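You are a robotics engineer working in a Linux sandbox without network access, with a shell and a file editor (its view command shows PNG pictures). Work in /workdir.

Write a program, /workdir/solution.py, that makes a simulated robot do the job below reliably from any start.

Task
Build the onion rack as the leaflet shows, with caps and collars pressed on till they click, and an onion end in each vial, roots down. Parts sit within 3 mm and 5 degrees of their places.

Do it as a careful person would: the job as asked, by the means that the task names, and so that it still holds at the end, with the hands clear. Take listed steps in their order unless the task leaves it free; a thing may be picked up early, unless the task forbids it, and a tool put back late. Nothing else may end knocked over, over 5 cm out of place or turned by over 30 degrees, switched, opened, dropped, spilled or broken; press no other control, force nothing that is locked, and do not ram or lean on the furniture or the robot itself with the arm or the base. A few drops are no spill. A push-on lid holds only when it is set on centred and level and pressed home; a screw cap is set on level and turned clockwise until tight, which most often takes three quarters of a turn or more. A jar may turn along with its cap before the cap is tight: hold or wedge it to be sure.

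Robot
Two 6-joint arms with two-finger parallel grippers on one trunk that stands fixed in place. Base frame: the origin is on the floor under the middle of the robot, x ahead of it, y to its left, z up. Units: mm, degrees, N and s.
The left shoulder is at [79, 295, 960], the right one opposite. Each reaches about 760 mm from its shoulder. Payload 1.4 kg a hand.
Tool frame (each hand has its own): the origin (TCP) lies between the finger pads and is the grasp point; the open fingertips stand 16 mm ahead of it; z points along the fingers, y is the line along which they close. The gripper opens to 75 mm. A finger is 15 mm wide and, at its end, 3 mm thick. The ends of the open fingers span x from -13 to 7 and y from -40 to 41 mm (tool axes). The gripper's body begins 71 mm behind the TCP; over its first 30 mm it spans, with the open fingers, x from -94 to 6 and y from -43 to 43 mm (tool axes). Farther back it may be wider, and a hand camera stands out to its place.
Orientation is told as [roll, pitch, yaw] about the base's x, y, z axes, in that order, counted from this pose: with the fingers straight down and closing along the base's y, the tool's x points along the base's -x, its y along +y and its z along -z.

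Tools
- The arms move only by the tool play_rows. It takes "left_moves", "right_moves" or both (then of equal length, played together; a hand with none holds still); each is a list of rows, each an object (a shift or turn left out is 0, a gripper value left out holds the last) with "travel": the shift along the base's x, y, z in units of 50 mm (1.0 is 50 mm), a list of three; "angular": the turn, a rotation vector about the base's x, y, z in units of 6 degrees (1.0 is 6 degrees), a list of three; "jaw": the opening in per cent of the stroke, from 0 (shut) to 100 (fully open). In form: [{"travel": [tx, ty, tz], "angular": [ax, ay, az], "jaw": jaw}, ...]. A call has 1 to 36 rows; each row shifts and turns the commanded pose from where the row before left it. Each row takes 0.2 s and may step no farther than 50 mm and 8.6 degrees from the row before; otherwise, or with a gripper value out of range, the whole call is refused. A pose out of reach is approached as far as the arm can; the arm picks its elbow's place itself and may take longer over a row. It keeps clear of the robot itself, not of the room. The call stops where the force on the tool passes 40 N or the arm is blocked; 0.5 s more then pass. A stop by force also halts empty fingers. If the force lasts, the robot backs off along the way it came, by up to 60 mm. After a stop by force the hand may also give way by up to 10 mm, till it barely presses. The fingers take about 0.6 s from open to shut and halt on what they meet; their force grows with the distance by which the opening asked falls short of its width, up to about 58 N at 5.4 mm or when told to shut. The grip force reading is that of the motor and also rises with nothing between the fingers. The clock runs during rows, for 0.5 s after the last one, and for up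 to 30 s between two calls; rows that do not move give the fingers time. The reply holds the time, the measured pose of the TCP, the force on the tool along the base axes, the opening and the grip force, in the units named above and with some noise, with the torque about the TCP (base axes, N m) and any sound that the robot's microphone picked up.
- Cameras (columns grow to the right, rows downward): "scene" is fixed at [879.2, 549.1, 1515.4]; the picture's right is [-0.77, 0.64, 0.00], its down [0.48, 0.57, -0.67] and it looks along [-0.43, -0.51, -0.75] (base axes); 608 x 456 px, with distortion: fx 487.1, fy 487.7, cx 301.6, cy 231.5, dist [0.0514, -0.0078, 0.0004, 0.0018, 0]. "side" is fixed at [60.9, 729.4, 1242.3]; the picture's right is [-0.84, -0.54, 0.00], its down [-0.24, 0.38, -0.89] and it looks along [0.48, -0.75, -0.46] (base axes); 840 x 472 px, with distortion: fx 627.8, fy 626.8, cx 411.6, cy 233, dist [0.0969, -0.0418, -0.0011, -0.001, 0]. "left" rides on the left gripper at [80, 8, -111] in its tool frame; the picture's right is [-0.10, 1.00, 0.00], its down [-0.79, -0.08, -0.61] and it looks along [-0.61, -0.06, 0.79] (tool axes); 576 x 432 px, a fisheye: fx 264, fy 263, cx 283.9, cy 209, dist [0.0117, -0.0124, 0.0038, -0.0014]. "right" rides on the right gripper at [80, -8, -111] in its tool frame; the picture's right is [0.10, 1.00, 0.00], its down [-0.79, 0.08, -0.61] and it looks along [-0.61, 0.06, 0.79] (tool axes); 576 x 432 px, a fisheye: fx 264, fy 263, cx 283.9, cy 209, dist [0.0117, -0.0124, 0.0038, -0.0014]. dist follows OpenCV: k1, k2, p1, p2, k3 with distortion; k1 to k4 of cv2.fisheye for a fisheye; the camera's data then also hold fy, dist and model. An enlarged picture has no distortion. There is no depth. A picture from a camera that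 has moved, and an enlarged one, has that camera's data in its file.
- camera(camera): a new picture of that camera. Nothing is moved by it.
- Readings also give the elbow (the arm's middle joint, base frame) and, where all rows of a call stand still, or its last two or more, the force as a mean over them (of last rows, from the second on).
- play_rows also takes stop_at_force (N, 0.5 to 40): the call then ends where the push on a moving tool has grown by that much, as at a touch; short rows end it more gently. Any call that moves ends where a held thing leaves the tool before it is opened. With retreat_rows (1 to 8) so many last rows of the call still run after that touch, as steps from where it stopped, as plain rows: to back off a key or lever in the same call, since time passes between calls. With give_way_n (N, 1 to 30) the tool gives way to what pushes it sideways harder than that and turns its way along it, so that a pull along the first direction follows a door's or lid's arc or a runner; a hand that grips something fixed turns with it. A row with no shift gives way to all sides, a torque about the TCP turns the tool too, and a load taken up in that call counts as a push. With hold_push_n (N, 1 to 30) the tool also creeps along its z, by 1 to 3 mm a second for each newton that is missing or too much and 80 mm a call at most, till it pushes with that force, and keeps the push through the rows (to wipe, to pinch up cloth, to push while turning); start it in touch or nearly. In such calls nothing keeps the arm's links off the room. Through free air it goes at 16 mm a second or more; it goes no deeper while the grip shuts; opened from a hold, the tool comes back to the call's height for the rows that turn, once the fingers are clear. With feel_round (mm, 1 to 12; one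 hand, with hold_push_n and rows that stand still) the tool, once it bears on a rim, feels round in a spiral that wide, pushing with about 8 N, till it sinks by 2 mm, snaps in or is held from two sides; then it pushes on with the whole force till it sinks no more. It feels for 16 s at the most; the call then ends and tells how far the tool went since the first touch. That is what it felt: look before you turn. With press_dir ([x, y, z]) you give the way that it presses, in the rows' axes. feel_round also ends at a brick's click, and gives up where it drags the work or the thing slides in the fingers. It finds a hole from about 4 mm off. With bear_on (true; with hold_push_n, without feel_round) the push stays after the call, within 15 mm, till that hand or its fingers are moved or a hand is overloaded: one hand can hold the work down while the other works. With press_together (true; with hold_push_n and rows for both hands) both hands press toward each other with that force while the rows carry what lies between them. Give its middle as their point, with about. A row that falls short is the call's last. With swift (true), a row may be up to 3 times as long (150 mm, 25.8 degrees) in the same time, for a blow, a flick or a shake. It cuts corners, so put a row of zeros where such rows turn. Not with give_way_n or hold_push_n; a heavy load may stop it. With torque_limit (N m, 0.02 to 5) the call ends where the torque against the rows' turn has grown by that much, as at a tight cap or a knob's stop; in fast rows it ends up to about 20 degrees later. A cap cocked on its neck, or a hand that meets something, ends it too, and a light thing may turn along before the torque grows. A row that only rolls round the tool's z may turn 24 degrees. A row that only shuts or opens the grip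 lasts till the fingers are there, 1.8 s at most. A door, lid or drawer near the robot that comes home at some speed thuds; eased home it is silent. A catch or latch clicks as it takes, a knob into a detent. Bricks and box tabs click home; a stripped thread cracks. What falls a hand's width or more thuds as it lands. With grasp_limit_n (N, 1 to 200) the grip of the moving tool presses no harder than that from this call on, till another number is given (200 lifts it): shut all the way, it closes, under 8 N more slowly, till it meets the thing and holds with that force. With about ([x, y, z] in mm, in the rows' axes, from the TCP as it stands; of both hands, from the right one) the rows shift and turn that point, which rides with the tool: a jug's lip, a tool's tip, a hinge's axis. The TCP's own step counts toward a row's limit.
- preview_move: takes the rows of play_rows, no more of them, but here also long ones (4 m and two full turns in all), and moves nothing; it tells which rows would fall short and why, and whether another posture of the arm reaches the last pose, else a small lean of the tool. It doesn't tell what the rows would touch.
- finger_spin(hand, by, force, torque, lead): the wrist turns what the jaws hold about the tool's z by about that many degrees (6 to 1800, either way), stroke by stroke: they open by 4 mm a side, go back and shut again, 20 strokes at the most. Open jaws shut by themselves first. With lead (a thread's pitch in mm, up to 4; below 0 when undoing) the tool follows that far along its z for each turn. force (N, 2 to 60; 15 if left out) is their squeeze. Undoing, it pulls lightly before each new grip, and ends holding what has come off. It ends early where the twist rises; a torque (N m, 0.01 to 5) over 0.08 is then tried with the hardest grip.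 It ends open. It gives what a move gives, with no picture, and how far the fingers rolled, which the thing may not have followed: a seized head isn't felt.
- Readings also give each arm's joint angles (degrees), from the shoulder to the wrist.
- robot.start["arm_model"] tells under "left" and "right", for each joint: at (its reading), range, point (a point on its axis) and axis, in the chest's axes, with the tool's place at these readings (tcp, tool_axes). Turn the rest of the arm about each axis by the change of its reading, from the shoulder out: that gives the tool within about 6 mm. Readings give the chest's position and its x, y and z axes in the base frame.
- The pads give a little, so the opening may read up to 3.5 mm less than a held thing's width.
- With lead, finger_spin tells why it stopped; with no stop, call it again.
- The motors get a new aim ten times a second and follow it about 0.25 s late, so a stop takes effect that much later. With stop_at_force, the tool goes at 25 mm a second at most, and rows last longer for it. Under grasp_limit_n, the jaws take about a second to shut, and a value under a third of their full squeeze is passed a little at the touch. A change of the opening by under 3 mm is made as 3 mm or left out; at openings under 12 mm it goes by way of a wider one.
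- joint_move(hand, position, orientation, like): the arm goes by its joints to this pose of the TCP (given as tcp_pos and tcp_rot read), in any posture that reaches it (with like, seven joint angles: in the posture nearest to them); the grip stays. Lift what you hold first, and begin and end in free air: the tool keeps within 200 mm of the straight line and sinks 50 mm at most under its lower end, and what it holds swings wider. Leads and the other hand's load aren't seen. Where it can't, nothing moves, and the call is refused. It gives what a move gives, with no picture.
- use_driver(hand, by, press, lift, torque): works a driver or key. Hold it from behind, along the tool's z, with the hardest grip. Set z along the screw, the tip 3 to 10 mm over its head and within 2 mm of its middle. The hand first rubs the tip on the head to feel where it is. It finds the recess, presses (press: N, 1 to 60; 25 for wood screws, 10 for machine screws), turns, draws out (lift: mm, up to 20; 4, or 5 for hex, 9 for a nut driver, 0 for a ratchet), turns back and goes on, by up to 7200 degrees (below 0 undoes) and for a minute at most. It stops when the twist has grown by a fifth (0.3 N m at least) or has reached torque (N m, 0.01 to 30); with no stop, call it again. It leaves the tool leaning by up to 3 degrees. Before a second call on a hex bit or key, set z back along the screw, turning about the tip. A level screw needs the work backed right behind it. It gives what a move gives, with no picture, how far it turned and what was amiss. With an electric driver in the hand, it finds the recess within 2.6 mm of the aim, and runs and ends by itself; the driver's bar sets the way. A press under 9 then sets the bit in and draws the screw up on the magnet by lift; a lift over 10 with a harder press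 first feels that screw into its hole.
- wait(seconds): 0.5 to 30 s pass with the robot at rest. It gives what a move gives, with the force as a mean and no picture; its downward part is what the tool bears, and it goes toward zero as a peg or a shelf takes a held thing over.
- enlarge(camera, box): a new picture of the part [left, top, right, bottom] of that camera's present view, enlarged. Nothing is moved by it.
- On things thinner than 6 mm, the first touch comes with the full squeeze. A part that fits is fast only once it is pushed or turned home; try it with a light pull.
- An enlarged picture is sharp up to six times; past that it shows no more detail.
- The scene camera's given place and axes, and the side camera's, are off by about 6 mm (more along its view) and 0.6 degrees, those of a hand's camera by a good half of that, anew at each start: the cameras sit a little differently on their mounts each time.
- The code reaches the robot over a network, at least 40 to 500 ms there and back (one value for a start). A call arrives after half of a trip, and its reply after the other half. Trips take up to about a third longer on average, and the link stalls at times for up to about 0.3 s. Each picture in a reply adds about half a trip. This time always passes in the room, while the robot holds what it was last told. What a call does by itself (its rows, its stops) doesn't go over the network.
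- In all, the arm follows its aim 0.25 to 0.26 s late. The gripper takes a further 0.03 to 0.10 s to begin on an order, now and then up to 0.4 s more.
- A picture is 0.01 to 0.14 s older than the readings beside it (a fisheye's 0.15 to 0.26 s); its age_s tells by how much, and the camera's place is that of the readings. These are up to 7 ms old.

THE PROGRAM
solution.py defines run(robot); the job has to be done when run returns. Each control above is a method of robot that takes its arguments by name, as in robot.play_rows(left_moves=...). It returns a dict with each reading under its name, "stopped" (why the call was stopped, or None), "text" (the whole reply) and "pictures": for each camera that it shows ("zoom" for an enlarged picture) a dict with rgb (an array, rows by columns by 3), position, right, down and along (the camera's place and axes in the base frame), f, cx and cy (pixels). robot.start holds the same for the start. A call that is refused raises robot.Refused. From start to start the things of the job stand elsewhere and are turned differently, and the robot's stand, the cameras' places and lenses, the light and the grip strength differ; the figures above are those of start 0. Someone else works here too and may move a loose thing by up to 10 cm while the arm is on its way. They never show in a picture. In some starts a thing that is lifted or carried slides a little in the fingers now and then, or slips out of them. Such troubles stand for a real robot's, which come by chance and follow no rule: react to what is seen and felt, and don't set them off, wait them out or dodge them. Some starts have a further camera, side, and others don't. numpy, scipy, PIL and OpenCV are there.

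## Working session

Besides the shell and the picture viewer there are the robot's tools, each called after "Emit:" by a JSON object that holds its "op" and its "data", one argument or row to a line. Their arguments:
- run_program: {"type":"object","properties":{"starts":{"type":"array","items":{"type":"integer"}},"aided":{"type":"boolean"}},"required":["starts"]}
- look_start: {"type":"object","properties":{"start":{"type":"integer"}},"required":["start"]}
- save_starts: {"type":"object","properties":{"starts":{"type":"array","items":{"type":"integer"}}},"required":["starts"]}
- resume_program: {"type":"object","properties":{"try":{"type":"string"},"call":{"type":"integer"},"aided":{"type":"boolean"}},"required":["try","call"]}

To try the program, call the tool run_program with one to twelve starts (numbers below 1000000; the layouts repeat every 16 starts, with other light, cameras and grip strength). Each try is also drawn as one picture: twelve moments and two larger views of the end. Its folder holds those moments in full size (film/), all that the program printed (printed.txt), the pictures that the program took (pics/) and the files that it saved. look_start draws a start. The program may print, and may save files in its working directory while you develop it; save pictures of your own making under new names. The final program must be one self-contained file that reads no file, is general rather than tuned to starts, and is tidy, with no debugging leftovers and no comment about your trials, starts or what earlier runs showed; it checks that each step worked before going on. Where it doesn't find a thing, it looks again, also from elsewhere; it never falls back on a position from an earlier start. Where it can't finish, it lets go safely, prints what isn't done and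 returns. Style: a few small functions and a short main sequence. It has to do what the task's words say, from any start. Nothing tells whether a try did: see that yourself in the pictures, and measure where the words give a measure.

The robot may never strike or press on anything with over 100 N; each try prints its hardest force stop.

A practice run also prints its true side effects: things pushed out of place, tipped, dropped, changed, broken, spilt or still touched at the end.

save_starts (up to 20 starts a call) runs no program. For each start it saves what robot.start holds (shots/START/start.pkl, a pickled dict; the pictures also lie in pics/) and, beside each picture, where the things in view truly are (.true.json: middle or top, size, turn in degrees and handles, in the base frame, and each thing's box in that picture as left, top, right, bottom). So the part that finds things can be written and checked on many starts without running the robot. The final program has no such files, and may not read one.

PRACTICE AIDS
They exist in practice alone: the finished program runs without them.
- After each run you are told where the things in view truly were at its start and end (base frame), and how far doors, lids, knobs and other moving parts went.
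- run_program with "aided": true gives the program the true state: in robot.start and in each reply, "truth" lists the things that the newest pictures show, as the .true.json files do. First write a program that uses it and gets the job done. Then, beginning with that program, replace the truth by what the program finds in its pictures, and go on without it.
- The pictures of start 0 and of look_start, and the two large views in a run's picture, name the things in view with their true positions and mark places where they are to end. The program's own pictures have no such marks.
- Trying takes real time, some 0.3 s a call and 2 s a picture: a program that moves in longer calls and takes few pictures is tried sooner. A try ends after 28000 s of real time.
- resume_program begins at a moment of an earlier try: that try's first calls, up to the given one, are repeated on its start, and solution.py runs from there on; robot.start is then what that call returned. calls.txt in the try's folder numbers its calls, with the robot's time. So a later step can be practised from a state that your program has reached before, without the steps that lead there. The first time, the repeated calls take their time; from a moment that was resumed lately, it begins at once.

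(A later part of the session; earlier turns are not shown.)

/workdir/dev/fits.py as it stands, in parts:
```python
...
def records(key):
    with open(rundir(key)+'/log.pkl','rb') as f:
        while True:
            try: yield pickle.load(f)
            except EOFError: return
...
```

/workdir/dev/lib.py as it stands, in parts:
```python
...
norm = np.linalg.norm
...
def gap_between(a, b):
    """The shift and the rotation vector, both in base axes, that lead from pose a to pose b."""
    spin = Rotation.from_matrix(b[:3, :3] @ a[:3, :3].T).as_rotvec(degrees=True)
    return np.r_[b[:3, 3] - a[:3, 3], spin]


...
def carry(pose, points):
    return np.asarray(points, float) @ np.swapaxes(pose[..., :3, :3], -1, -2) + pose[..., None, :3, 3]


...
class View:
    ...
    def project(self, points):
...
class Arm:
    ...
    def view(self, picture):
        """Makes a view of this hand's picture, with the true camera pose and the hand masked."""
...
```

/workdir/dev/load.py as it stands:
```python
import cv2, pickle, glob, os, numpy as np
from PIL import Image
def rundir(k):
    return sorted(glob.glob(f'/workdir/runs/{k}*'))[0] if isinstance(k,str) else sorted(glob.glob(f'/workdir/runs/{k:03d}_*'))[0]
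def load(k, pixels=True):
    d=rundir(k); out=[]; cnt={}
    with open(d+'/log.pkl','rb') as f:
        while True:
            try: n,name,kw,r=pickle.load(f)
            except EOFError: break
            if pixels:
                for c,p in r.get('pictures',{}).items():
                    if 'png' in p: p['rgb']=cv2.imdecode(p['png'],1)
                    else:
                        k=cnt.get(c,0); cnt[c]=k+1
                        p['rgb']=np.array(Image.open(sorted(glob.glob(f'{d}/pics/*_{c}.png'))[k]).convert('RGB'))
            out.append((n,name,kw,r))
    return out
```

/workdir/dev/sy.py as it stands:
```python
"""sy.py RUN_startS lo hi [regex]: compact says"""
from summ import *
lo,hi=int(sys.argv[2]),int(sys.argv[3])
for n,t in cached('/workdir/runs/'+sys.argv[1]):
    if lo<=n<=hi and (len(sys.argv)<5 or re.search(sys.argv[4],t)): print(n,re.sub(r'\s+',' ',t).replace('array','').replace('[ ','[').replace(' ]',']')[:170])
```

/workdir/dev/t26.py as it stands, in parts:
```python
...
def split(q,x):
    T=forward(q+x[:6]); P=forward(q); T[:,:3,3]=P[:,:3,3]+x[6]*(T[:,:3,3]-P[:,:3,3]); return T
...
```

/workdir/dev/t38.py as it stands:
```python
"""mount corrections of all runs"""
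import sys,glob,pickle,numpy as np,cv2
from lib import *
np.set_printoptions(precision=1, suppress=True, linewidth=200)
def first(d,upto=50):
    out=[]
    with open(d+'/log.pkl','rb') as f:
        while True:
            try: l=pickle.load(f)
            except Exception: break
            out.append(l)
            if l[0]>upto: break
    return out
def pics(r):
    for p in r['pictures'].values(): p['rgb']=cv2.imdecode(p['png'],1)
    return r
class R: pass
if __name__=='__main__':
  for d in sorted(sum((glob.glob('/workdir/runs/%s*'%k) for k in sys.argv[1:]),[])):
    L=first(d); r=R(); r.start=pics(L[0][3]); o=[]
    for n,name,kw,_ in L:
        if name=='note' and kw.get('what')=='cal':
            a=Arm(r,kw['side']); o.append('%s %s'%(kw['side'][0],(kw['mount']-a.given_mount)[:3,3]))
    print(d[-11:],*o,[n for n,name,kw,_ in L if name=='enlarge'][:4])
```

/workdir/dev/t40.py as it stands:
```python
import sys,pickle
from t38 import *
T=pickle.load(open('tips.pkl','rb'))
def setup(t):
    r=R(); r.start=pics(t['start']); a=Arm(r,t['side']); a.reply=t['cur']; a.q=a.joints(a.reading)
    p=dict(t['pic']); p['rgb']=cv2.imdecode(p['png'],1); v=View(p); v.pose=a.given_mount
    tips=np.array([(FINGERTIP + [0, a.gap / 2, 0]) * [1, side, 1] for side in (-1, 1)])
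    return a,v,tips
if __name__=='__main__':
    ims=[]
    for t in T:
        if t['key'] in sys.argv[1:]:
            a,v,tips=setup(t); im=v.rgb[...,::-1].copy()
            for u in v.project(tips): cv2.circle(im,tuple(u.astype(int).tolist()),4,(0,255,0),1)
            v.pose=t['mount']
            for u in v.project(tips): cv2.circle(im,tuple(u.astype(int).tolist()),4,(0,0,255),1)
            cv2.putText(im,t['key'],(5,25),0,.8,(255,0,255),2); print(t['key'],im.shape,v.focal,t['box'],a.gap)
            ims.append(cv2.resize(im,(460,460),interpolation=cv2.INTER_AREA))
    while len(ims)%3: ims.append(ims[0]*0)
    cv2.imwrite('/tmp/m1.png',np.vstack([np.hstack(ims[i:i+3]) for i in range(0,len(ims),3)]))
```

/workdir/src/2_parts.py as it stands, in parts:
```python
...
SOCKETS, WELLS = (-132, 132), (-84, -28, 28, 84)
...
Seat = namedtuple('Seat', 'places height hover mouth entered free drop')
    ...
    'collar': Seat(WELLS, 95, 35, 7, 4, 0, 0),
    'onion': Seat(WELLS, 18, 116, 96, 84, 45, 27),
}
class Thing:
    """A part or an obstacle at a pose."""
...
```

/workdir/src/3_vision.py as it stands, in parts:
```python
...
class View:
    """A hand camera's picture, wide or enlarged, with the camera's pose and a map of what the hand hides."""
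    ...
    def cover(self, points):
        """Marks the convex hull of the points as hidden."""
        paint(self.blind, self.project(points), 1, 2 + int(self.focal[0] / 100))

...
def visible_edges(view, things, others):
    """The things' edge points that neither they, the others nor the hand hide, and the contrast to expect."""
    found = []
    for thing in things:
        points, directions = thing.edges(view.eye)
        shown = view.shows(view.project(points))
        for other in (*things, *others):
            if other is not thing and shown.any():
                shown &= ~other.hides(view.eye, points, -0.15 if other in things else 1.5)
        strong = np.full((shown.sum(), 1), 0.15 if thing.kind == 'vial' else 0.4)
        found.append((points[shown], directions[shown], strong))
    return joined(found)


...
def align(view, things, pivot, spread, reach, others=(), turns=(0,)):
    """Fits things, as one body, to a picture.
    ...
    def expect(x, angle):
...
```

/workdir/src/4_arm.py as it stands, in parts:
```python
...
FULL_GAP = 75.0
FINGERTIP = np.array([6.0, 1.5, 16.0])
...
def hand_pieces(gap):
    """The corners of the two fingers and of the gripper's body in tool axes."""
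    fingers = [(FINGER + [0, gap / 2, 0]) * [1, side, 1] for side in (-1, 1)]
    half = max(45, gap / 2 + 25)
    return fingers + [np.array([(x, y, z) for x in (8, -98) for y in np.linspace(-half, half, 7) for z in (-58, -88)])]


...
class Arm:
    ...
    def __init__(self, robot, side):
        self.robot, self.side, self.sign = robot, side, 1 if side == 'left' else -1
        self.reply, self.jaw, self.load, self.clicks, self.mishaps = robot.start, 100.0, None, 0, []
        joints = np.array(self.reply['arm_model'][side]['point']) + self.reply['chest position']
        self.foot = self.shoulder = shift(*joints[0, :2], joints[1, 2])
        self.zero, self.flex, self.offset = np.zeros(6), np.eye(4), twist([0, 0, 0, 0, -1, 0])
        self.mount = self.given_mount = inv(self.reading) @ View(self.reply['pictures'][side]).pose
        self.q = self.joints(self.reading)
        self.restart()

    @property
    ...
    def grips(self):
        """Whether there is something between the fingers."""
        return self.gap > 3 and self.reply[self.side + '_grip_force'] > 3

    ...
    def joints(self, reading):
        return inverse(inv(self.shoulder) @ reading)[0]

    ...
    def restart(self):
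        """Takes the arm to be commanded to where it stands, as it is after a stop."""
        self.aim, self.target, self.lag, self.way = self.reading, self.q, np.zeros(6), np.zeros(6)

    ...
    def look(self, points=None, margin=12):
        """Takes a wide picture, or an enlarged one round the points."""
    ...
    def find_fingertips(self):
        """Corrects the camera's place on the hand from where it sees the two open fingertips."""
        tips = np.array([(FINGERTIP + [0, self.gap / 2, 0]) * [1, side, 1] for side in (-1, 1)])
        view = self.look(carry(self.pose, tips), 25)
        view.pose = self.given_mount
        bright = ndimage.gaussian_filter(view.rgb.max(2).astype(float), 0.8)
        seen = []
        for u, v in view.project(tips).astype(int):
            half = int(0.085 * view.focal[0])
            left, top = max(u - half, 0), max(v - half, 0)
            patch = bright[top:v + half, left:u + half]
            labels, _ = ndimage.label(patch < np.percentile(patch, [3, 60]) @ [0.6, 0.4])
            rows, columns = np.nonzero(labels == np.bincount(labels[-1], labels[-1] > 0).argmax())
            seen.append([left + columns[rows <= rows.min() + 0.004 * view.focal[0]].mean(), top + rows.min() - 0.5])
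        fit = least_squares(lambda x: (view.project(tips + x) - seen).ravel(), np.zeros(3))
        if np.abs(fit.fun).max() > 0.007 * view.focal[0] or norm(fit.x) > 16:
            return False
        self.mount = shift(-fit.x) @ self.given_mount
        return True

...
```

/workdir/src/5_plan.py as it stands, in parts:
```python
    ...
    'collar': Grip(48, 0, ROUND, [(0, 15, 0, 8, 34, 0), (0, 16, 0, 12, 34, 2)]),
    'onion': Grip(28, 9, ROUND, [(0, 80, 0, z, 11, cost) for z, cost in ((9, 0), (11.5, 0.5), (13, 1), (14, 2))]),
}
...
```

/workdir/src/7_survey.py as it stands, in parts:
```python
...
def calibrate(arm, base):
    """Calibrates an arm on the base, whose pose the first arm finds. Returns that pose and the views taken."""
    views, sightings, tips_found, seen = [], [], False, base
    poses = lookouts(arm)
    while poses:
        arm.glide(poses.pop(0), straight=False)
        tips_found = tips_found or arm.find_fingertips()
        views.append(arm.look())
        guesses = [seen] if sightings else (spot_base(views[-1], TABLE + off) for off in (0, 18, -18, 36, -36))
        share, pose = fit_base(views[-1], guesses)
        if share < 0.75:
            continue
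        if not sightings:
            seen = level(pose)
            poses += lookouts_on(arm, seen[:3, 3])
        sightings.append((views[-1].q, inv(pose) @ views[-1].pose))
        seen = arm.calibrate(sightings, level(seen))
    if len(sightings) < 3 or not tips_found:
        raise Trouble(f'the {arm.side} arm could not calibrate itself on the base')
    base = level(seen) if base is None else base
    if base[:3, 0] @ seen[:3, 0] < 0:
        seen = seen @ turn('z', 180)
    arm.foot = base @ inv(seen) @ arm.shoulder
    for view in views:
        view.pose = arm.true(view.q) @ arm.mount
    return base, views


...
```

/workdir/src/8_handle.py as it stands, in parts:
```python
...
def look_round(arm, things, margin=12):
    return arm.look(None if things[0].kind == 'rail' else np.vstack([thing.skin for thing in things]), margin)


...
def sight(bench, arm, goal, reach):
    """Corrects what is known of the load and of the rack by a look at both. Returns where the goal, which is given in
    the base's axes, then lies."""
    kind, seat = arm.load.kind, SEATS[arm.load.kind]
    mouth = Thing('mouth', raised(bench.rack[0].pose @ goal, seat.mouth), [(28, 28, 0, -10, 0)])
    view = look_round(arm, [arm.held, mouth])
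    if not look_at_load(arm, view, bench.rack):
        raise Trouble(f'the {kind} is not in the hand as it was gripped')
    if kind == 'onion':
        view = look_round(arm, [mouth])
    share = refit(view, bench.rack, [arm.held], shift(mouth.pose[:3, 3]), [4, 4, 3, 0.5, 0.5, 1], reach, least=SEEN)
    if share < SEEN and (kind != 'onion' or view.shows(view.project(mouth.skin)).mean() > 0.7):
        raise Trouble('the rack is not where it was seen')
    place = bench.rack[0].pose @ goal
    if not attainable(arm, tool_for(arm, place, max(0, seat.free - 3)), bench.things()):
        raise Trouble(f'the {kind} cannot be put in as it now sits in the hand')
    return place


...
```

View /tmp/m1.png

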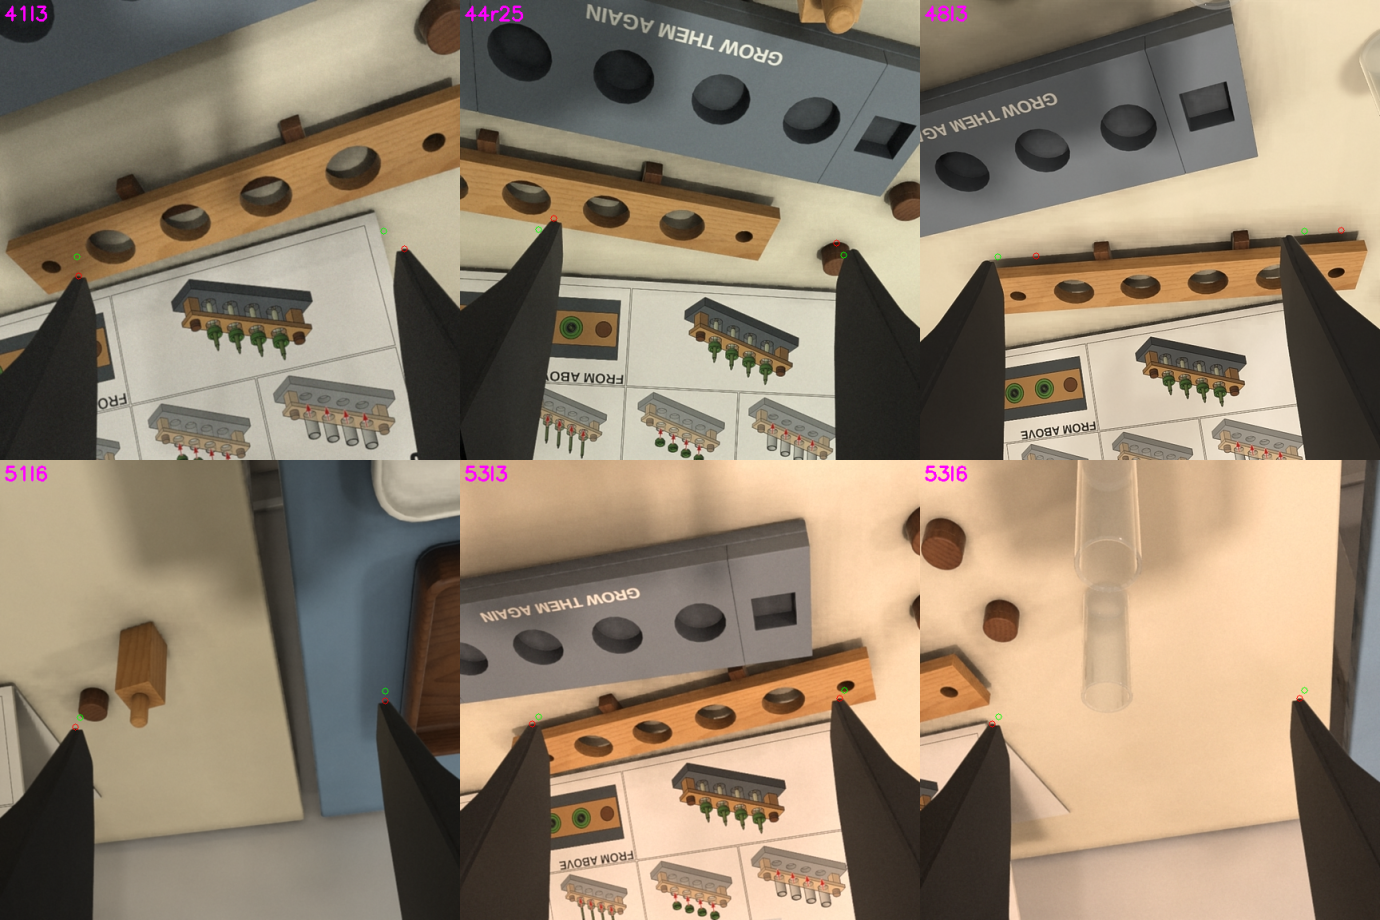

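```bash
cd /workdir/dev; export OMP_NUM_THREADS=1 OPENBLAS_NUM_THREADS=1; cat > t41.py <<'EOF'
from t40 import *
from collections import defaultdict
def find(view,tips,bright):
    seen = []
    for u, v in view.project(tips).astype(int):
        half = int(0.085 * view.focal[0])
        left, top = max(u - half, 0), max(v - half, 0)
        patch = bright[top:v + half, left:u + half]
        labels, _ = ndimage.label(patch < np.percentile(patch, [3, 60]) @ [0.6, 0.4])
        rows, columns = np.nonzero(labels == np.bincount(labels[-1], labels[-1] > 0).argmax())
        seen.append([left + columns[rows <= rows.min() + 0.004 * view.focal[0]].mean(), top + rows.min() - 0.5])
    fit = least_squares(lambda x: (view.project(tips + x) - seen).ravel(), np.zeros(3))
    return -fit.x, np.abs(fit.fun).max(), np.array(seen)
G=defaultdict(list)
for t in T: G[t['key'][:3]].append(t)
for k,ts in G.items():
    if len(ts)<2: continue
    o=[]; B=[]
    for t in ts:
        a,v,tips=setup(t); b=ndimage.gaussian_filter(v.rgb.max(2).astype(float), 0.8); x,r,s=find(v,tips,b); o.append('%s r%.1f'%(x,r))
        if t['box']==ts[0]['box']: B.append(b)
    a,v,tips=setup(ts[0]); x,r,s=find(v,tips,np.max(B,0))
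    print(k,*o,'| max%d'%len(B),x,'r%.1f'%r)
EOF
python3 t41.py
```

```text
33r [-4.3 -3.9  0.8] r8.5 [-5.2 -3.1 -5.8] r27.6 [-3.9 -2.6 -7.9] r27.3 [-1.7 -3.4 -0.7] r0.5 | max4 [-2.  -3.4 -0.4] r0.0
34l [ 1.9  0.9 -8.8] r20.0 [-9.4 -4.9  6.5] r32.3 [ 1.5 -1.3  0. ] r0.7 | max3 [ 1.4 -1.4  0.1] r0.7
35l [-13.1  -1.7  18.7] r11.7 [-12.9  -4.7  11.7] r29.6 [-3.7 -1.7  7.1] r0.6 | max3 [-3.9 -1.8  7.3] r0.1
37l [ 12.6  -4.8 -28.3] r5.7 [-16.8  -3.1  17.8] r25.3 [-8.1  3.7  0.3] r28.0 [-4.8  3.   5.2] r1.3 | max4 [-4.8  3.   5.2] r1.3
37r [  9.1   7.3 -17.2] r7.2 [  8.1   6.4 -13.3] r1.9 [-1.1  2.2  2.5] r1.2 | max3 [-1.1  2.2  2.5] r1.2
39l [-8.4  1.3 14.3] r1.6 [-6.4  0.5 11.1] r1.1 | max2 [-6.3  0.4 10.9] r1.0
39r [-10.6   5.4  17. ] r4.8 [-1.6  0.   2.8] r1.6 | max2 [-1.7 -0.   2.8] r2.1
41r [-11.7   6.4  13.1] r6.5 [-1.7  1.1 -2.1] r1.1 | max2 [-2.   0.9 -1.4] r0.7
42l [  9.7  -7.4 -14.1] r1.3 [-3.3  0.9 -5.3] r34.9 [-2.2 -2.   6.6] r0.9 | max3 [-2.1 -1.9  6.5] r0.9
42r [-10.    4.9  15.9] r3.9 [  9.9   1.  -22.3] r11.2 [ -0.2  -2.2 -11. ] r27.0 [ 2.  -3.  -3.3] r0.7 | max4 [ 2.1 -2.7 -3.8] r0.4
45r [-2.1  2.4  5.4] r7.0 [1.  1.2 3. ] r0.6 | max2 [1.  1.2 3. ] r0.6
46l [-8.9 -0.5  8.5] r12.3 [-14.4   2.5  20.2] r5.9 [-3.9 -2.   4.2] r0.1 | max3 [-3.9 -2.   4.2] r0.1
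46r [-11.9  -0.9  14. ] r4.8 [-0.5 -3.5 -3.3] r1.1 | max2 [-0.3 -3.5 -3.5] r0.5
49r [-6.2  6.1 16.8] r4.1 [  4.8   6.5 -16. ] r39.8 [-7.5  1.3  5.5] r42.7 [1.5 1.9 6. ] r0.1 | max4 [1.2 2.  6.2] r0.3
50l [-3.9 -0.5 -6.8] r19.4 [-10.   -4.1   3.3] r22.5 [-2.6 -1.8 -0.7] r0.5 | max3 [-2.8 -1.7 -0.9] r0.5
51l [ 14.7  -5.  -18.9] r1.7 [-10.8  -3.4  10. ] r35.6 [ 1.9  2.9 -3.8] r13.9 [-2.8  1.1  4.4] r13.1 [-3.4 -1.1  7.1] r9.0 [-10.3  -5.6  18.3] r10.2 [-9.6 -5.5 18.6] r6.2 [0.7 0.7 3.4] r1.2 | max8 [0.5 0.6 3.9] r0.7
51r [-16.9   3.7  19.7] r3.6 [ 10.1   4.6 -33. ] r8.0 [-6.9 -3.4  2.2] r0.1 | max3 [-6.8 -3.3  2.3] r0.6
53l [ 15.5  -4.6 -25.2] r6.8 [-13.3  -4.7  14.2] r32.5 [-4.1  1.9 -4. ] r35.2 [1.2 1.5 1.5] r0.4 | max4 [1.3 1.4 1.4] r0.4
54l [ 11.9  -6.4 -11. ] r1.0 [ 1.1 -1.5  6.6] r0.0 | max2 [ 1.1 -1.5  6.7] r0.0
55r [-12.1   4.4  19.5] r6.6 [  9.1   0.4 -15. ] r0.5 [-0.3 -3.2  1.1] r0.1 | max3 [-0.2 -3.2  1.1] r0.7
```

```bash
cd /workdir/dev; export OMP_NUM_THREADS=1 OPENBLAS_NUM_THREADS=1; cat > t42.py <<'EOF'
from t40 import *
ims=[]
for t in T:
  if t['key'] in ('53l6','51l6','53l12'):
    a,view,tips=setup(t); bright=ndimage.gaussian_filter(view.rgb.max(2).astype(float), 0.8)
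    for u, v in view.project(tips).astype(int):
        half = int(0.085 * view.focal[0])
        left, top = max(u - half, 0), max(v - half, 0)
        patch = bright[top:v + half, left:u + half]
        th=np.percentile(patch, [3, 60]) @ [0.6, 0.4]
        print(t['key'],u,v,np.percentile(patch, [3, 60]),th, len(t['pic']['png']))
        ims.append(cv2.resize(np.vstack([patch,255*(patch<th)]).astype(np.uint8),(200,400)))
cv2.imwrite('/tmp/m1.png',np.hstack(ims))
EOF
python3 t42.py
```

```text
51l6 100 322 [ 28.2 167.1] 83.74679090672934 353104
51l6 482 289 [25.7 93. ] 52.606251276450536 353104
53l6 98 321 [ 44.9 239.7] 122.78873528433398 430670
53l6 481 288 [ 47.7 246. ] 126.98832461179776 430670
53l12 98 321 [ 35.7 163.9] 87.00120774613455 407840
53l12 481 288 [ 35.1 215.2] 107.14943005175178 407840
```

View /tmp/m1.png

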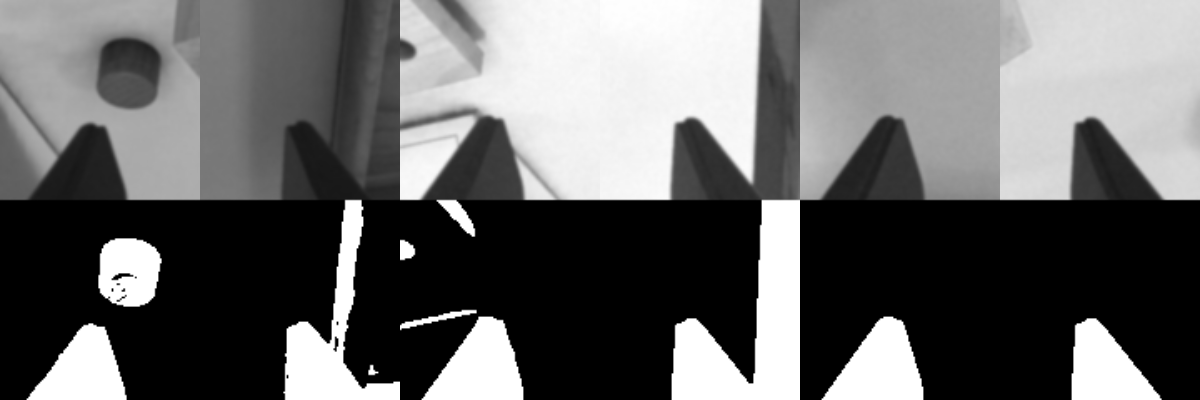

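```bash
cd /workdir/dev; export OMP_NUM_THREADS=1 OPENBLAS_NUM_THREADS=1; cat track.py; cat > t43.py <<'EOF'
"""t43.py RUN_start lo hi word: per play call: tcp, gap, grip force, nearest true part"""
import sys,numpy as np
from load import load
for key in sys.argv[1:]:
    k,rng,word=key.split(':'); lo,hi=map(int,rng.split('-')); print(key)
    for n,name,kw,r in load(k,False):
        if name=='play_rows' and lo<=n<=hi:
            s='left' if 'left_moves' in kw else 'right'; tcp=np.array(r[s+'_tcp_pos'])
            T=[t for t in r.get('truth',[]) if word in t['name']]; t=min(T,key=lambda t:np.linalg.norm(t['centre']-tcp)) if T else None
            print(' ',n,s[0],len(kw[s+'_moves']),tcp.astype(int),'g',r[s+'_finger_gap'],'f',r[s+'_grip_force'],t and (np.array(t['centre']).astype(int).tolist(),t['tilt']),r.get('heard') or '',(r['stopped'] or '')[:150])
EOF
python3 t43.py 022_start55:393-398:onion 022_start61:91-96:rail 022_start61:405-410:onion 022_start63:377-392:onion 022_start50:427-458:onion
```

```text
"""track.py RUN lo hi word: the true place of the named thing nearest the working hand, call by call"""
import sys,numpy as np
from load import load
lo,hi,word=int(sys.argv[2]),int(sys.argv[3]),sys.argv[4]; side='left'
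for n,name,kw,r in load(sys.argv[1],False):
    if name=='play_rows': side='left' if 'left_moves' in kw else 'right'; tcp=r[side+'_tcp_pos']
    if not lo<=n<=hi: continue
    if name=='note' and kw.get('what')=='say': print('     ',kw['text'][:140])
    if name=='note': continue
    T=sorted([t for t in r.get('truth',[]) if word in t['name']],key=lambda t:np.linalg.norm(np.subtract(t['centre'],tcp)))
    t=T and (T[0]['centre'],T[0]['yaw'],T[0]['tilt'])
    if name=='play_rows': print(n,len(kw[side+'_moves']),tcp,r[side+'_tcp_rot'],'gap',r[side+'_finger_gap'],t,r.get('heard',''),r['stopped'] or '')
    else: print(n,name,t)
022_start55:393-398:onion
  393 r 5 [ 535 -283  776] g 28.1 f 0.0 ([537, -295, 759], 90)  
  394 r 3 [ 542 -282  777] g 28.1 f 0.1 ([537, -295, 759], 90)  
  395 r 6 [ 542 -282  773] g 10.1 f 9.4 ([537, -294, 759], 90)  
  396 r 7 [ 540 -281  802] g 10.1 f 9.2 ([536, -294, 786], 90)  
  397 r 35 [ 535 -283  881] g 8.4 f 0.1 ([548, -295, 759], 90)  stopped in row 6 (right hand): the held thing left the tool; the commanded pose is now the measured one
  398 r 16 [ 273 -373  994] g 8.4 f 0.0 ([537, -335, 759], 90)  
022_start61:91-96:rail
  91 r 3 [ 673 -119  783] g 50.0 f 0.0 ([671, -71, 758], 0)  
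  92 r 5 [ 673 -119  770] g 50.0 f 0.1 ([671, -71, 758], 0)  
  93 r 6 [ 676 -118  774] g 28.0 f 52.6 ([679, -68, 761], 7)  
  94 r 8 [ 676 -121  800] g 27.6 f 53.0 ([677, -70, 785], 8)  
  95 r 14 [ 670 -124  858] g 0.0 f 38.1 ([692, -79, 758], 0)  stopped in row 4 (right hand): the held thing left the tool; the commanded pose is now the measured one
  96 r 22 [ 278 -382  995] g 0.0 f 38.3 ([692, -79, 758], 0)  
022_start61:405-410:onion
  406 r 4 [ 567 -330  779] g 27.6 f 0.1 ([552, -334, 759], 90)  
  407 r 4 [ 566 -329  769] g 27.6 f 0.1 ([552, -334, 759], 90)  
  408 r 6 [ 567 -329  768] g 9.8 f 27.8 ([554, -331, 759], 90)  
  409 r 7 [ 565 -328  791] g 8.4 f 0.1 ([554, -335, 759], 90)  stopped in row 7 (right hand): the held thing left the tool; the commanded pose is now the measured one
  410 r 20 [ 279 -381  993] g 8.4 f 0.0 ([548, -371, 759], 90)  
022_start63:377-392:onion
  377 r 6 [ 574 -418  777] g 9.8 f 4.0 ([550, -434, 759], 90)  
  378 r 8 [ 578 -419  807] g 9.8 f 4.1 ([551, -436, 788], 90)  
  379 r 31 [431 -76 970] g 9.8 f 3.5 ([461, -88, 943], 0)  
  382 r 4 [433 -73 959] g 9.8 f 3.8 ([463, -86, 933], 0)  
  385 r 3 [428 -73 955] g 9.8 f 3.6 ([457, -86, 928], 1)  
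  386 r 3 [427 -73 955] g 9.8 f 3.6 ([457, -85, 928], 1)  
  387 r 8 [428 -75 925] g 9.8 f 3.5 ([456, -86, 899], 2)  
  388 r 16 [426 -74 878] g 9.5 f 3.1 ([457, -87, 852], 2)  
  389 r 2 [426 -75 876] g 9.5 f 2.7 ([456, -88, 850], 2)  
  390 r 31 [ 469 -125  944] g 9.0 f 0.1 ([483, -108, 898], 36)  stopped in row 10 (right hand): the held thing left the tool; the commanded pose is now the measured one
  391 r 24 [ 274 -382  997] g 9.0 f 0.1 ([481, -106, 898], 35)  
  392 l 17 [423  67 969] g 47.6 f 0.0 ([467, -31, 826], 0)  
022_start50:427-458:onion
  428 r 4 [ 587 -429  772] g 27.8 f 0.1 ([574, -441, 759], 90)  
  429 r 3 [ 590 -430  772] g 27.8 f 0.2 ([574, -441, 759], 90)  
  430 r 6 [ 590 -429  771] g 9.8 f 28.4 ([574, -444, 760], 90)  
  431 r 7 [ 588 -430  797] g 9.6 f 28.1 ([572, -443, 784], 90)  
  432 r 34 [455 -98 961] g 9.6 f 28.3 ([464, -107, 949], 2)  
  435 r 6 [437 -99 946] g 9.6 f 28.3 ([446, -109, 933], 2)  
  438 r 3 [ 436 -101  944] g 9.6 f 28.1 ([443, -109, 930], 2)  
  439 r 3 [ 435 -102  943] g 9.6 f 27.5 ([443, -110, 930], 2)  
  440 r 8 [ 437 -100  934] g 9.6 f 27.9 ([444, -110, 922], 2)  
  441 r 3 [ 436 -102  938] g 9.6 f 28.4 ([444, -111, 925], 2)  
  442 r 5 [ 437 -106  949] g 9.6 f 28.5 ([445, -113, 936], 2)  
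  443 r 7 [ 436 -101  958] g 9.6 f 28.4 ([442, -106, 942], 8)  
  446 r 4 [ 437 -104  952] g 9.6 f 28.3 ([444, -109, 937], 8)  
  449 r 3 [ 438 -105  947] g 9.6 f 28.3 ([444, -111, 932], 8)  
  450 r 3 [ 439 -101  944] g 9.6 f 27.4 ([447, -109, 929], 7)  
  451 r 8 [ 435 -103  918] g 9.6 f 28.0 ([442, -111, 903], 9)  
  452 r 16 [ 439 -106  903] g 9.8 f 28.3 ([445, -116, 890], 13)  
  453 r 26 [ 435 -103  872] g 9.6 f 28.0 ([441, -111, 859], 18)  
  454 r 2 [ 435 -104  872] g 9.6 f 27.9 ([440, -111, 858], 19)  
  455 r 2 [ 434 -104  871] g 27.5 f 0.1 ([433, -108, 834], 15)  
  456 r 8 [ 435 -106  906] g 27.5 f 0.0 ([433, -108, 834], 15)  
  458 r 6 [ 435 -107  926] g 27.5 f 0.1 ([433, -108, 834], 15)  
```

```bash
cd /workdir/dev; export OMP_NUM_THREADS=1 OPENBLAS_NUM_THREADS=1; python3 sy.py 022_start50 366 460 | cut -c1-220;  python3 fits.py 022_start50:433,434,436,437,444,445,457,459 4 0.6
```

```text
366  set down onion load 0.77 [-0.5 -0.1 0.6 -0. -0.3 0.1] true (([2.6, 1.5, -0.5]), 91)
366 PLAN onion left final [398 124 745] -> [454 -170 758] cost 9.7 pitch -18>72 hold [-12.4 0. 84.] t=615 cpu 2
369 TROUBLE the onion is not where it was seen
398 STOCK 2s base [457.4 -144.1 754.] [0.72, 0.75, 0.73, 0.7] rack 15 onion[587, -479] onion[577, -439] onion[452, 83]
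398 PLAN onion left final [452 83 745] -> [454 -171 758] cost 10.3 pitch -18>72 hold [-12.4 0. 84.] t=795 cpu 2
407  picked: moved [-3.7 -2.5 0.8] share 0.83 gap 9.8 load [-0.5 0. 1.2] true (([-0.2, 0.5, -1.6]), 90)
411  sight load 0.78 [1. -0.2 -0.2 0.1 -0.1 0.1] rack 0.70 [-0. 0.8 -0.8] tilt 0 true (([-0.2, -0.7, -0.1]), 0)
414  sight load 0.81 [-0. 0. 0.1 -0. -0.1 -0.] rack 0.73 [0.3 1. 0.2] tilt 0 true (([-1.5, -0.3, 0.6]), 1)
417  enter True h 71.6 [-4.6 5.1 71.5 1.7 1.1 -0.4] F [-0.2, -1.3, 3.0] gap 9.8 clicks 0 true (([-5.4, 2.6, 71.5]), 3)
418  sink True h 29.4 [1.1 0.2 29.4 0.4 -0.1 -0.2] F [0.1, -0.9, 2.5] gap 9.8 clicks 0 true (([-0.5, -0.2, 29.5]), 1)
422  CHECK onion 0.80 [-0.6 -0.4 -0.3 -2. -1.9 -0.] true (([-2.6, 0.9, 1.5]), 0) calls 1 ok
422 PLAN onion right final [577 -439 758] -> [459 -114 758] cost 22.8 pitch 0>90 hold [-10.7 9. 80.] t=838 cpu 1
431  picked: moved [-2.6 -1.9 1.] share 0.91 gap 9.6 load [2.6 0. 1.9] true (([-0.4, 2.9, -2.9]), 90)
434  sight load 0.82 [-0. 0.1 0.8 0.1 -0.1 0.4] rack 0.84 [-9.7 8.4 -1.1] tilt 1 true (([-10.8, 10.3, 1.2]), 2)
437  sight load 0.83 [-0. -0.1 0.8 -0. -0.2 -0.1] rack 0.47 [-1.7 -1.8 0.7] tilt 1 true (([-13.2, 7.7, 1.5]), 2)
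440  enter False h 94.6 [3.1 1.9 94.4 0.7 -1.1 -0.2] F [-4.0, -2.7, 7.0] gap 9.6 clicks 0 true (([5.5, 54.1, -0.5]), 0)
445  sight load 0.75 [0.8 -0.1 -0.5 -0. 0.1 0.1] rack 0.41 [0.2 -0.9 2.1] tilt 1 true (([-13.9, 9.7, 2.8]), 8)
448  sight load 0.77 [-0. 0.1 -0.6 -0. 0.1 0.1] rack 0.42 [1. -0.8 -1.1] tilt 2 true (([-12.3, 8.8, 2.6]), 8)
451  enter True h 75.8 [-4.7 -2.4 75.7 -1.1 1.5 0.5] F [-0.9, 0.1, 1.9] gap 9.6 clicks 0 true (([5.3, 54.1, -0.6]), 0)
453  sink True h 29.9 [-1.7 -2.2 29.8 -0.4 0.2 -0.5] F [-0.7, 0.1, 3.2] gap 9.6 clicks 0 true (([-17.8, 5.6, 33.7]), 18)
459  CHECK onion 0.92 [-5.7 -3.6 5.8 -0.5 -1.5 -0.6] true (([-26.3, 8.1, 8.9]), 15) calls 3 ok
459 PLAN onion right relay [587 -479 758] -> [365 65 748] cost 3.7 pitch 24>24 hold [-10.3 1.8 75.3] t=944 cpu 20
```

View /tmp/m1.png

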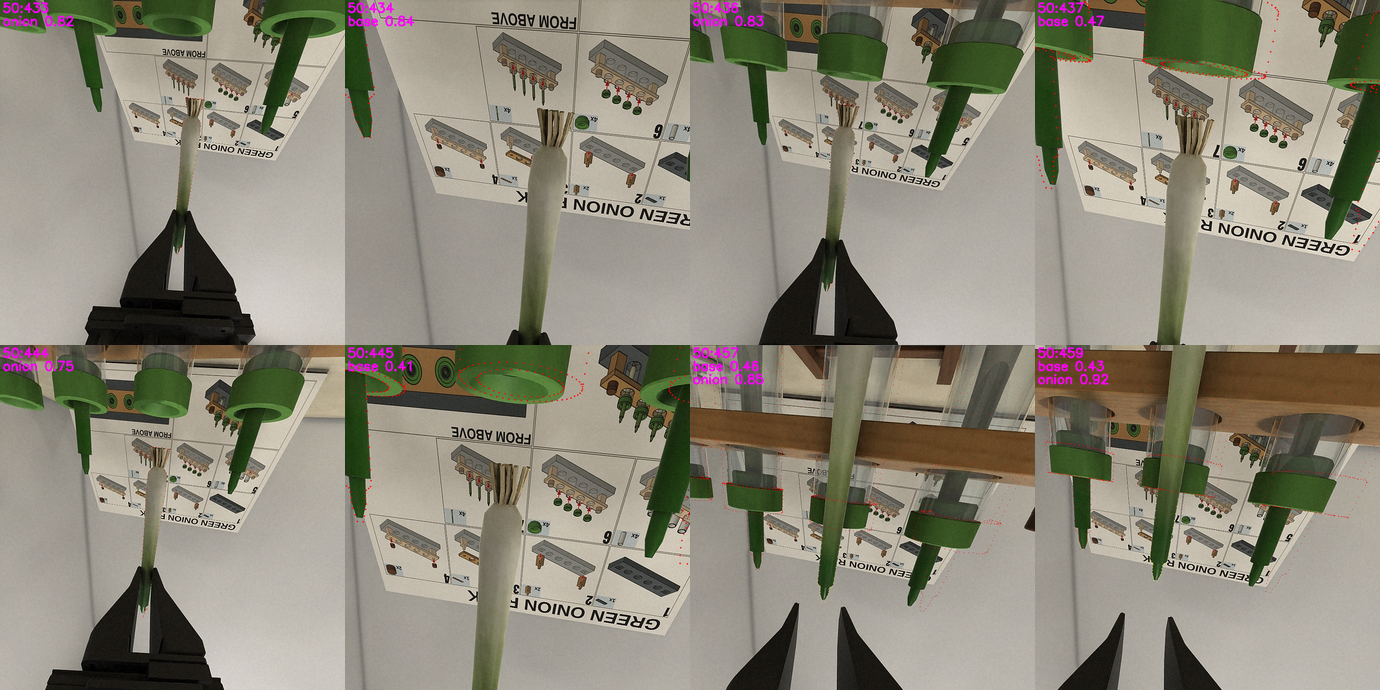

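```bash
cd /workdir/dev; export OMP_NUM_THREADS=1 OPENBLAS_NUM_THREADS=1; cat fits.py | head -40; cat > t44.py <<'EOF'
"""rack-fit shares and moves in sight and check_seat, by kind"""
import sys,glob,pickle,os
from collections import defaultdict
from lib import *
np.set_printoptions(precision=2, suppress=True, linewidth=200)
def aligns(d):
    c=d+'/aligns.pkl'
    if not os.path.exists(c):
        out=[]
        with open(d+'/log.pkl','rb') as f:
            while True:
                try: n,name,kw,r=pickle.load(f)
                except Exception: break
                if name=='note' and kw['what']=='align': out.append((n,kw))
        pickle.dump(out,open(c,'wb'))
    return pickle.load(open(c,'rb'))
if __name__=='__main__':
  S=defaultdict(list)
  for d in sorted(sum((glob.glob('/workdir/runs/%s*'%k) for k in sys.argv[1:]),[])):
    if d.endswith('48'): continue
    for n,kw in aligns(d):
        sp=list(kw['spread']); mv=gap_between(kw['pivot'],kw['move']@kw['pivot'])
        if kw['things'][0][0]=='base' and kw['others']:
            S[('sight%d'%kw['reach'] if sp[0]==4 else 'check',kw['others'][0][0])].append((kw['share'],norm(mv[:2]),abs(mv[2]),d[-2:]+':%d'%n))
        elif sp[2] in (4,8): S[('part',kw['things'][0][0])].append((kw['share'],norm(mv[:2]),abs(mv[2]),d[-2:]+':%d'%n))
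  for k,v in sorted(S.items()):
    a=np.array([x[:3] for x in v]); print(k,len(v),'share',np.percentile(a[:,0],[0,3,10,50]),'xy',np.percentile(a[:,1],[50,95,100]),'z',np.percentile(a[:,2],[50,100]),[x[3] for x in sorted(v)[:3]],max(v,key=lambda x:x[1])[3])
EOF
python3 t44.py 019 022
```

```text
"""fits.py run calls(comma list or a-b) [cols scale] [-b]: draws the fits (blue before, red after) in the pictures of those calls"""
from dbg import *
import pickle
from load import rundir
def records(key):
    with open(rundir(key)+'/log.pkl','rb') as f:
        while True:
            try: yield pickle.load(f)
            except EOFError: return
def show(key,want):
    pics={}; ims={}; notes={}
    for n,name,kw,r in records(key):
        if name in('camera','enlarge') and n in want:
            pics[n]=p=list(r['pictures'].values())[0]; p['rgb']=cv2.imdecode(p['png'],1); ims[n]=p['rgb'].copy(); cv2.putText(ims[n],key[-2:]+':'+str(n),(4,20),0,.7,(255,0,255),2)
        if name=='note' and kw.get('what')=='align' and kw['pic'] in pics:
            N=notes.setdefault(kw['pic'],{}); k=kw['things'][0][0]
            if k not in N or kw['share']-.12>N[k]['share']: N[k]=kw
    for n,N in notes.items():
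        for line,(k,kw) in enumerate(N.items()):
            v=View(pics[n]); v.pose=kw['pose']
            for piece in hand_pieces(kw['gap']): v.cover(carry(kw['tool'],piece))
            oth=[Thing(*t) for t in kw['others']]
            try:
                if '-b' in sys.argv: draw(v,[Thing(*t) for t in kw['things']],oth,(0,80,255),ims[n])
                draw(v,[Thing(k_,kw['move']@p,s) for k_,p,s in kw['things']],oth,(255,0,0) if line==0 else (255,255,0),ims[n])
            except Exception as e: print(e)
            cv2.putText(ims[n],'%s %.2f'%(k,kw['share']),(4,42+22*line),0,.7,(255,0,255),2)
    return list(ims.values())
if __name__=='__main__':
    ims=[]; a=[]
    for x in sys.argv[1:]:
        if ':' in x:
            key,calls=x.split(':'); want=set()
            for c in calls.split(','):
                lo,_,hi=c.partition('-'); want|=set(range(int(lo),int(hi or lo)+1))
            ims+=show(key,want)
        elif x[0]!='-': a.append(x)
    mont(ims,'/tmp/m1.png',int(a[0]) if a else 4,float(a[1]) if len(a)>1 else .8)
('check', 'onion') 76 share [0.43 0.54 0.57 0.66] xy [1.06 2.01 2.38] z [0.73 2.33] ['50:459', '50:457', '63:442'] 50:349
('check', 'post') 38 share [0.77 0.82 0.95 0.98] xy [0.93 1.55 2.34] z [0.53 1.99] ['45:86', '61:85', '49:97'] 46:88
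('check', 'rail') 19 share [0.65 0.66 0.68 0.76] xy [0.56 1.48 1.62] z [0.5  1.35] ['43:106', '63:106', '42:120'] 61:145
('check', 'vial') 77 share [0.6  0.63 0.65 0.74] xy [0.91 1.89 3.55] z [0.76 2.91] ['42:287', '47:229', '54:181'] 53:370
('part', 'onion') 76 share [0.76 0.79 0.82 0.87] xy [0.5  1.21 6.79] z [0.81 6.34] ['40:518', '45:461', '42:599'] 50:459
('part', 'post') 38 share [0.72 0.73 0.75 0.79] xy [0.47 1.08 1.54] z [1.27 2.08] ['47:64', '63:64', '55:87'] 44:85
('part', 'rail') 19 share [0.79 0.79 0.81 0.84] xy [0.43 0.76 0.84] z [0.1  0.22] ['47:106', '43:106', '57:106'] 51:124
('part', 'vial') 77 share [0.66 0.75 0.82 0.93] xy [0.46 0.98 1.18] z [0.4  5.53] ['44:269', '42:328', '63:264'] 41:189
('sight10', 'cap') 47 share [0.53 0.56 0.58 0.64] xy [1.02 4.12 6.33] z [0.69 2.75] ['47:138', '45:178', '47:117'] 53:150
('sight10', 'collar') 93 share [0.54 0.6  0.62 0.68] xy [1.06 2.8  4.66] z [0.41 2.41] ['43:283', '47:312', '47:303'] 44:346
('sight10', 'onion') 119 share [0.   0.   0.51 0.61] xy [ 1.24  4.7  12.83] z [0.99 4.05] ['41:394', '54:360', '54:404'] 50:434
('sight10', 'post') 40 share [0.84 0.87 0.93 0.98] xy [1.2  3.38 3.83] z [0.47 1.96] ['45:76', '61:75', '50:77'] 41:77
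('sight10', 'rail') 20 share [0.68 0.69 0.74 0.8 ] xy [1.65 2.73 3.14] z [0.52 1.11] ['43:96', '47:96', '63:96'] 49:108
('sight10', 'vial') 82 share [0.56 0.58 0.62 0.69] xy [1.38 3.86 6.04] z [0.54 1.99] ['63:193', '52:222', '40:237'] 51:178
('sight4', 'cap') 47 share [0.56 0.57 0.58 0.64] xy [0.54 2.72 3.44] z [0.4  2.12] ['47:119', '53:152', '45:180'] 53:143
('sight4', 'collar') 93 share [0.59 0.63 0.65 0.71] xy [0.49 1.23 1.64] z [0.36 2.04] ['43:285', '47:314', '42:383'] 46:296
('sight4', 'onion') 116 share [0.42 0.49 0.55 0.63] xy [0.94 3.65 8.9 ] z [0.54 3.11] ['50:448', '43:567', '50:437'] 45:727
('sight4', 'post') 40 share [0.78 0.81 0.92 0.96] xy [0.36 0.94 1.46] z [0.21 0.99] ['45:78', '61:77', '49:89'] 43:56
('sight4', 'rail') 20 share [0.68 0.7  0.76 0.82] xy [0.49 0.9  1.08] z [0.76 1.33] ['43:98', '47:98', '56:98'] 49:110
('sight4', 'vial') 82 share [0.57 0.59 0.61 0.7 ] xy [0.37 1.22 1.48] z [0.3  3.17] ['42:320', '52:224', '63:256'] 43:201
```

```bash
cd /workdir && python3 - <<'EOF'
def sub(f, a, b, n=1):
    s=open('src/'+f).read(); assert s.count(a)==n, (f, a, s.count(a)); open('src/'+f,'w').write(s.replace(a,b))
# fingertips
sub('4_arm.py', '''        """Corrects the camera's place on the hand from where it sees the two open fingertips."""
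        tips = np.array([(FINGERTIP + [0, self.gap / 2, 0]) * [1, side, 1] for side in (-1, 1)])
        view = self.look(carry(self.pose, tips), 25)
        view.pose = self.given_mount
        bright = ndimage.gaussian_filter(view.rgb.max(2).astype(float), 0.8)
''', '''        """Corrects the camera's place on the hand from where it sees the two open fingertips. Each call adds a picture
        with another background, and only the fingers stay dark in all of them."""
        tips = np.array([(FINGERTIP + [0, FULL_GAP / 2, 0]) * [1, side, 1] for side in (-1, 1)])
        self.mount = self.given_mount
        view = self.look(carry(self.pose, tips), 25)
        view.pose = self.mount
        self.brightest = np.maximum(self.brightest, ndimage.gaussian_filter(view.rgb.max(2).astype(float), 0.8))
''')
sub('4_arm.py', "patch = bright[top", "patch = self.brightest[top")
sub('4_arm.py', "np.abs(fit.fun).max() > 0.007 * view.focal[0] or norm(fit.x) > 16:", "np.abs(fit.fun).max() > 0.007 * view.focal[0] or norm(fit.x) > 20:")
sub('4_arm.py', '''        self.q = self.joints(self.reading)
        self.restart()
''', '''        self.q, self.brightest = self.joints(self.reading), 0
        self.restart()
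''')
sub('4_arm.py', "self.reply[self.side + '_grip_force'] > 3", "self.reply[self.side + '_grip_force'] > 0.8")
sub('7_survey.py', "tips_found = tips_found or arm.find_fingertips()", "tips_found = arm.find_fingertips()")
# rack fits leave the onions out
sub('3_vision.py', '''    """The things' edge points that neither they, the others nor the hand hide, and the contrast to expect."""
    found = []
    for thing in things:
''', '''    """The things' edge points that neither they, the others nor the hand hide, and the contrast to expect. Onions lean
    freely in the rack, so they count only on their own."""
    found = []
    for thing in [thing for thing in things if thing.kind != 'onion'] or things:
''')
sub('2_parts.py', "'onion': Seat(WELLS, 18, 116, 96, 84, 45, 27),", "'onion': Seat(WELLS, 18, 114, 96, 84, 50, 35),")
sub('5_plan.py', "[(0, 80, 0, z, 11, cost)", "[(0, 72, 0, z, 11, cost)")
sub('8_handle.py', "        view = look_round(arm, [mouth])\n", "        view = look_round(arm, [mouth], 80)\n")
EOF
./build.sh dev/logger.py dev/hooks.py; cd dev; export OMP_NUM_THREADS=1 OPENBLAS_NUM_THREADS=1; cat > t45.py <<'EOF'
"""replays the rack fits made while handling onions"""
from fits import *
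from t44 import aligns
import glob
np.set_printoptions(precision=2, suppress=True, linewidth=200)
R={'check':[],'sight':[]}
for d in sorted(glob.glob('/workdir/runs/022*')):
    A=[(n,kw) for n,kw in aligns(d) if kw['things'][0][0]=='base' and kw['others'] and kw['others'][0][0]=='onion']
    want={kw['pic'] for n,kw in A}|{kw['pic']-1 for n,kw in A if kw['spread'][0]==4}; pics={}
    for n,name,kw,r in records(d[-11:]):
        if name in('camera','enlarge') and n in want: pics[n]=p=list(r['pictures'].values())[0]; p['rgb']=cv2.imdecode(p['png'],1)
    poses={kw['pic']:kw['pose'] for n,kw in aligns(d)}
    for n,kw in A:
        o=[]
        for pic in [kw['pic']]+[kw['pic']-1]*(kw['spread'][0]==4):
            v=View(pics[pic]); v.pose=poses[pic]
            for piece in hand_pieces(kw['gap']): v.cover(carry(kw['tool'],piece))
            m,s=align(v,[Thing(*t) for t in kw['things']],kw['pivot'],kw['spread'],kw['reach'],[Thing(*t) for t in kw['others']])
            o+=[s,norm(gap_between(kw['pivot'],m@kw['pivot'])[:3])]
        R['sight' if len(o)>2 else 'check'].append((kw['share'],*o,d[-2:]+':%d'%n))
for k,v in R.items():
    a=np.array([x[:-1] for x in v]); print(k,len(a)); print(np.percentile(a,[0,3,10,50,90,100],axis=0))
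    for x in sorted(v,key=lambda x:x[-3])[:7]: print('  ',x[-1],np.array(x[:-1]))
EOF
python3 t45.py
```

```text
check 44
[[0.43 0.45 0.55]
 [0.48 0.49 0.79]
 [0.6  0.62 0.83]
 [0.67 0.7  1.46]
 [0.72 0.74 2.2 ]
 [0.79 0.79 2.9 ]]
   50:459 [0.43 0.45 1.33]
   50:457 [0.46 0.46 2.9 ]
   63:370 [0.55 0.55 0.96]
   63:442 [0.54 0.55 1.7 ]
   51:473 [0.61 0.62 0.83]
   57:412 [0.59 0.63 1.24]
   49:386 [0.64 0.64 1.18]
sight 90
[[ 0.    0.    0.    0.33  0.16]
 [ 0.    0.    0.    0.38  0.38]
 [ 0.48  0.47  0.53  0.53  0.72]
 [ 0.63  0.66  1.53  0.63  1.61]
 [ 0.72  0.73  3.45  0.7   3.37]
 [ 0.84  0.84 12.04  0.74  6.3 ]]
   50:445 [0.41 0.39 3.4  0.33 2.74]
   50:448 [0.42 0.4  1.68 0.36 2.68]
   50:437 [0.47 0.51 2.67 0.37 3.37]
   50:488 [ 0.66  0.66 12.04  0.38  6.03]
   63:384 [0.48 0.47 3.88 0.45 5.8 ]
   63:362 [0.52 0.52 0.83 0.49 2.25]
   63:381 [0.41 0.44 2.74 0.5  2.77]
```

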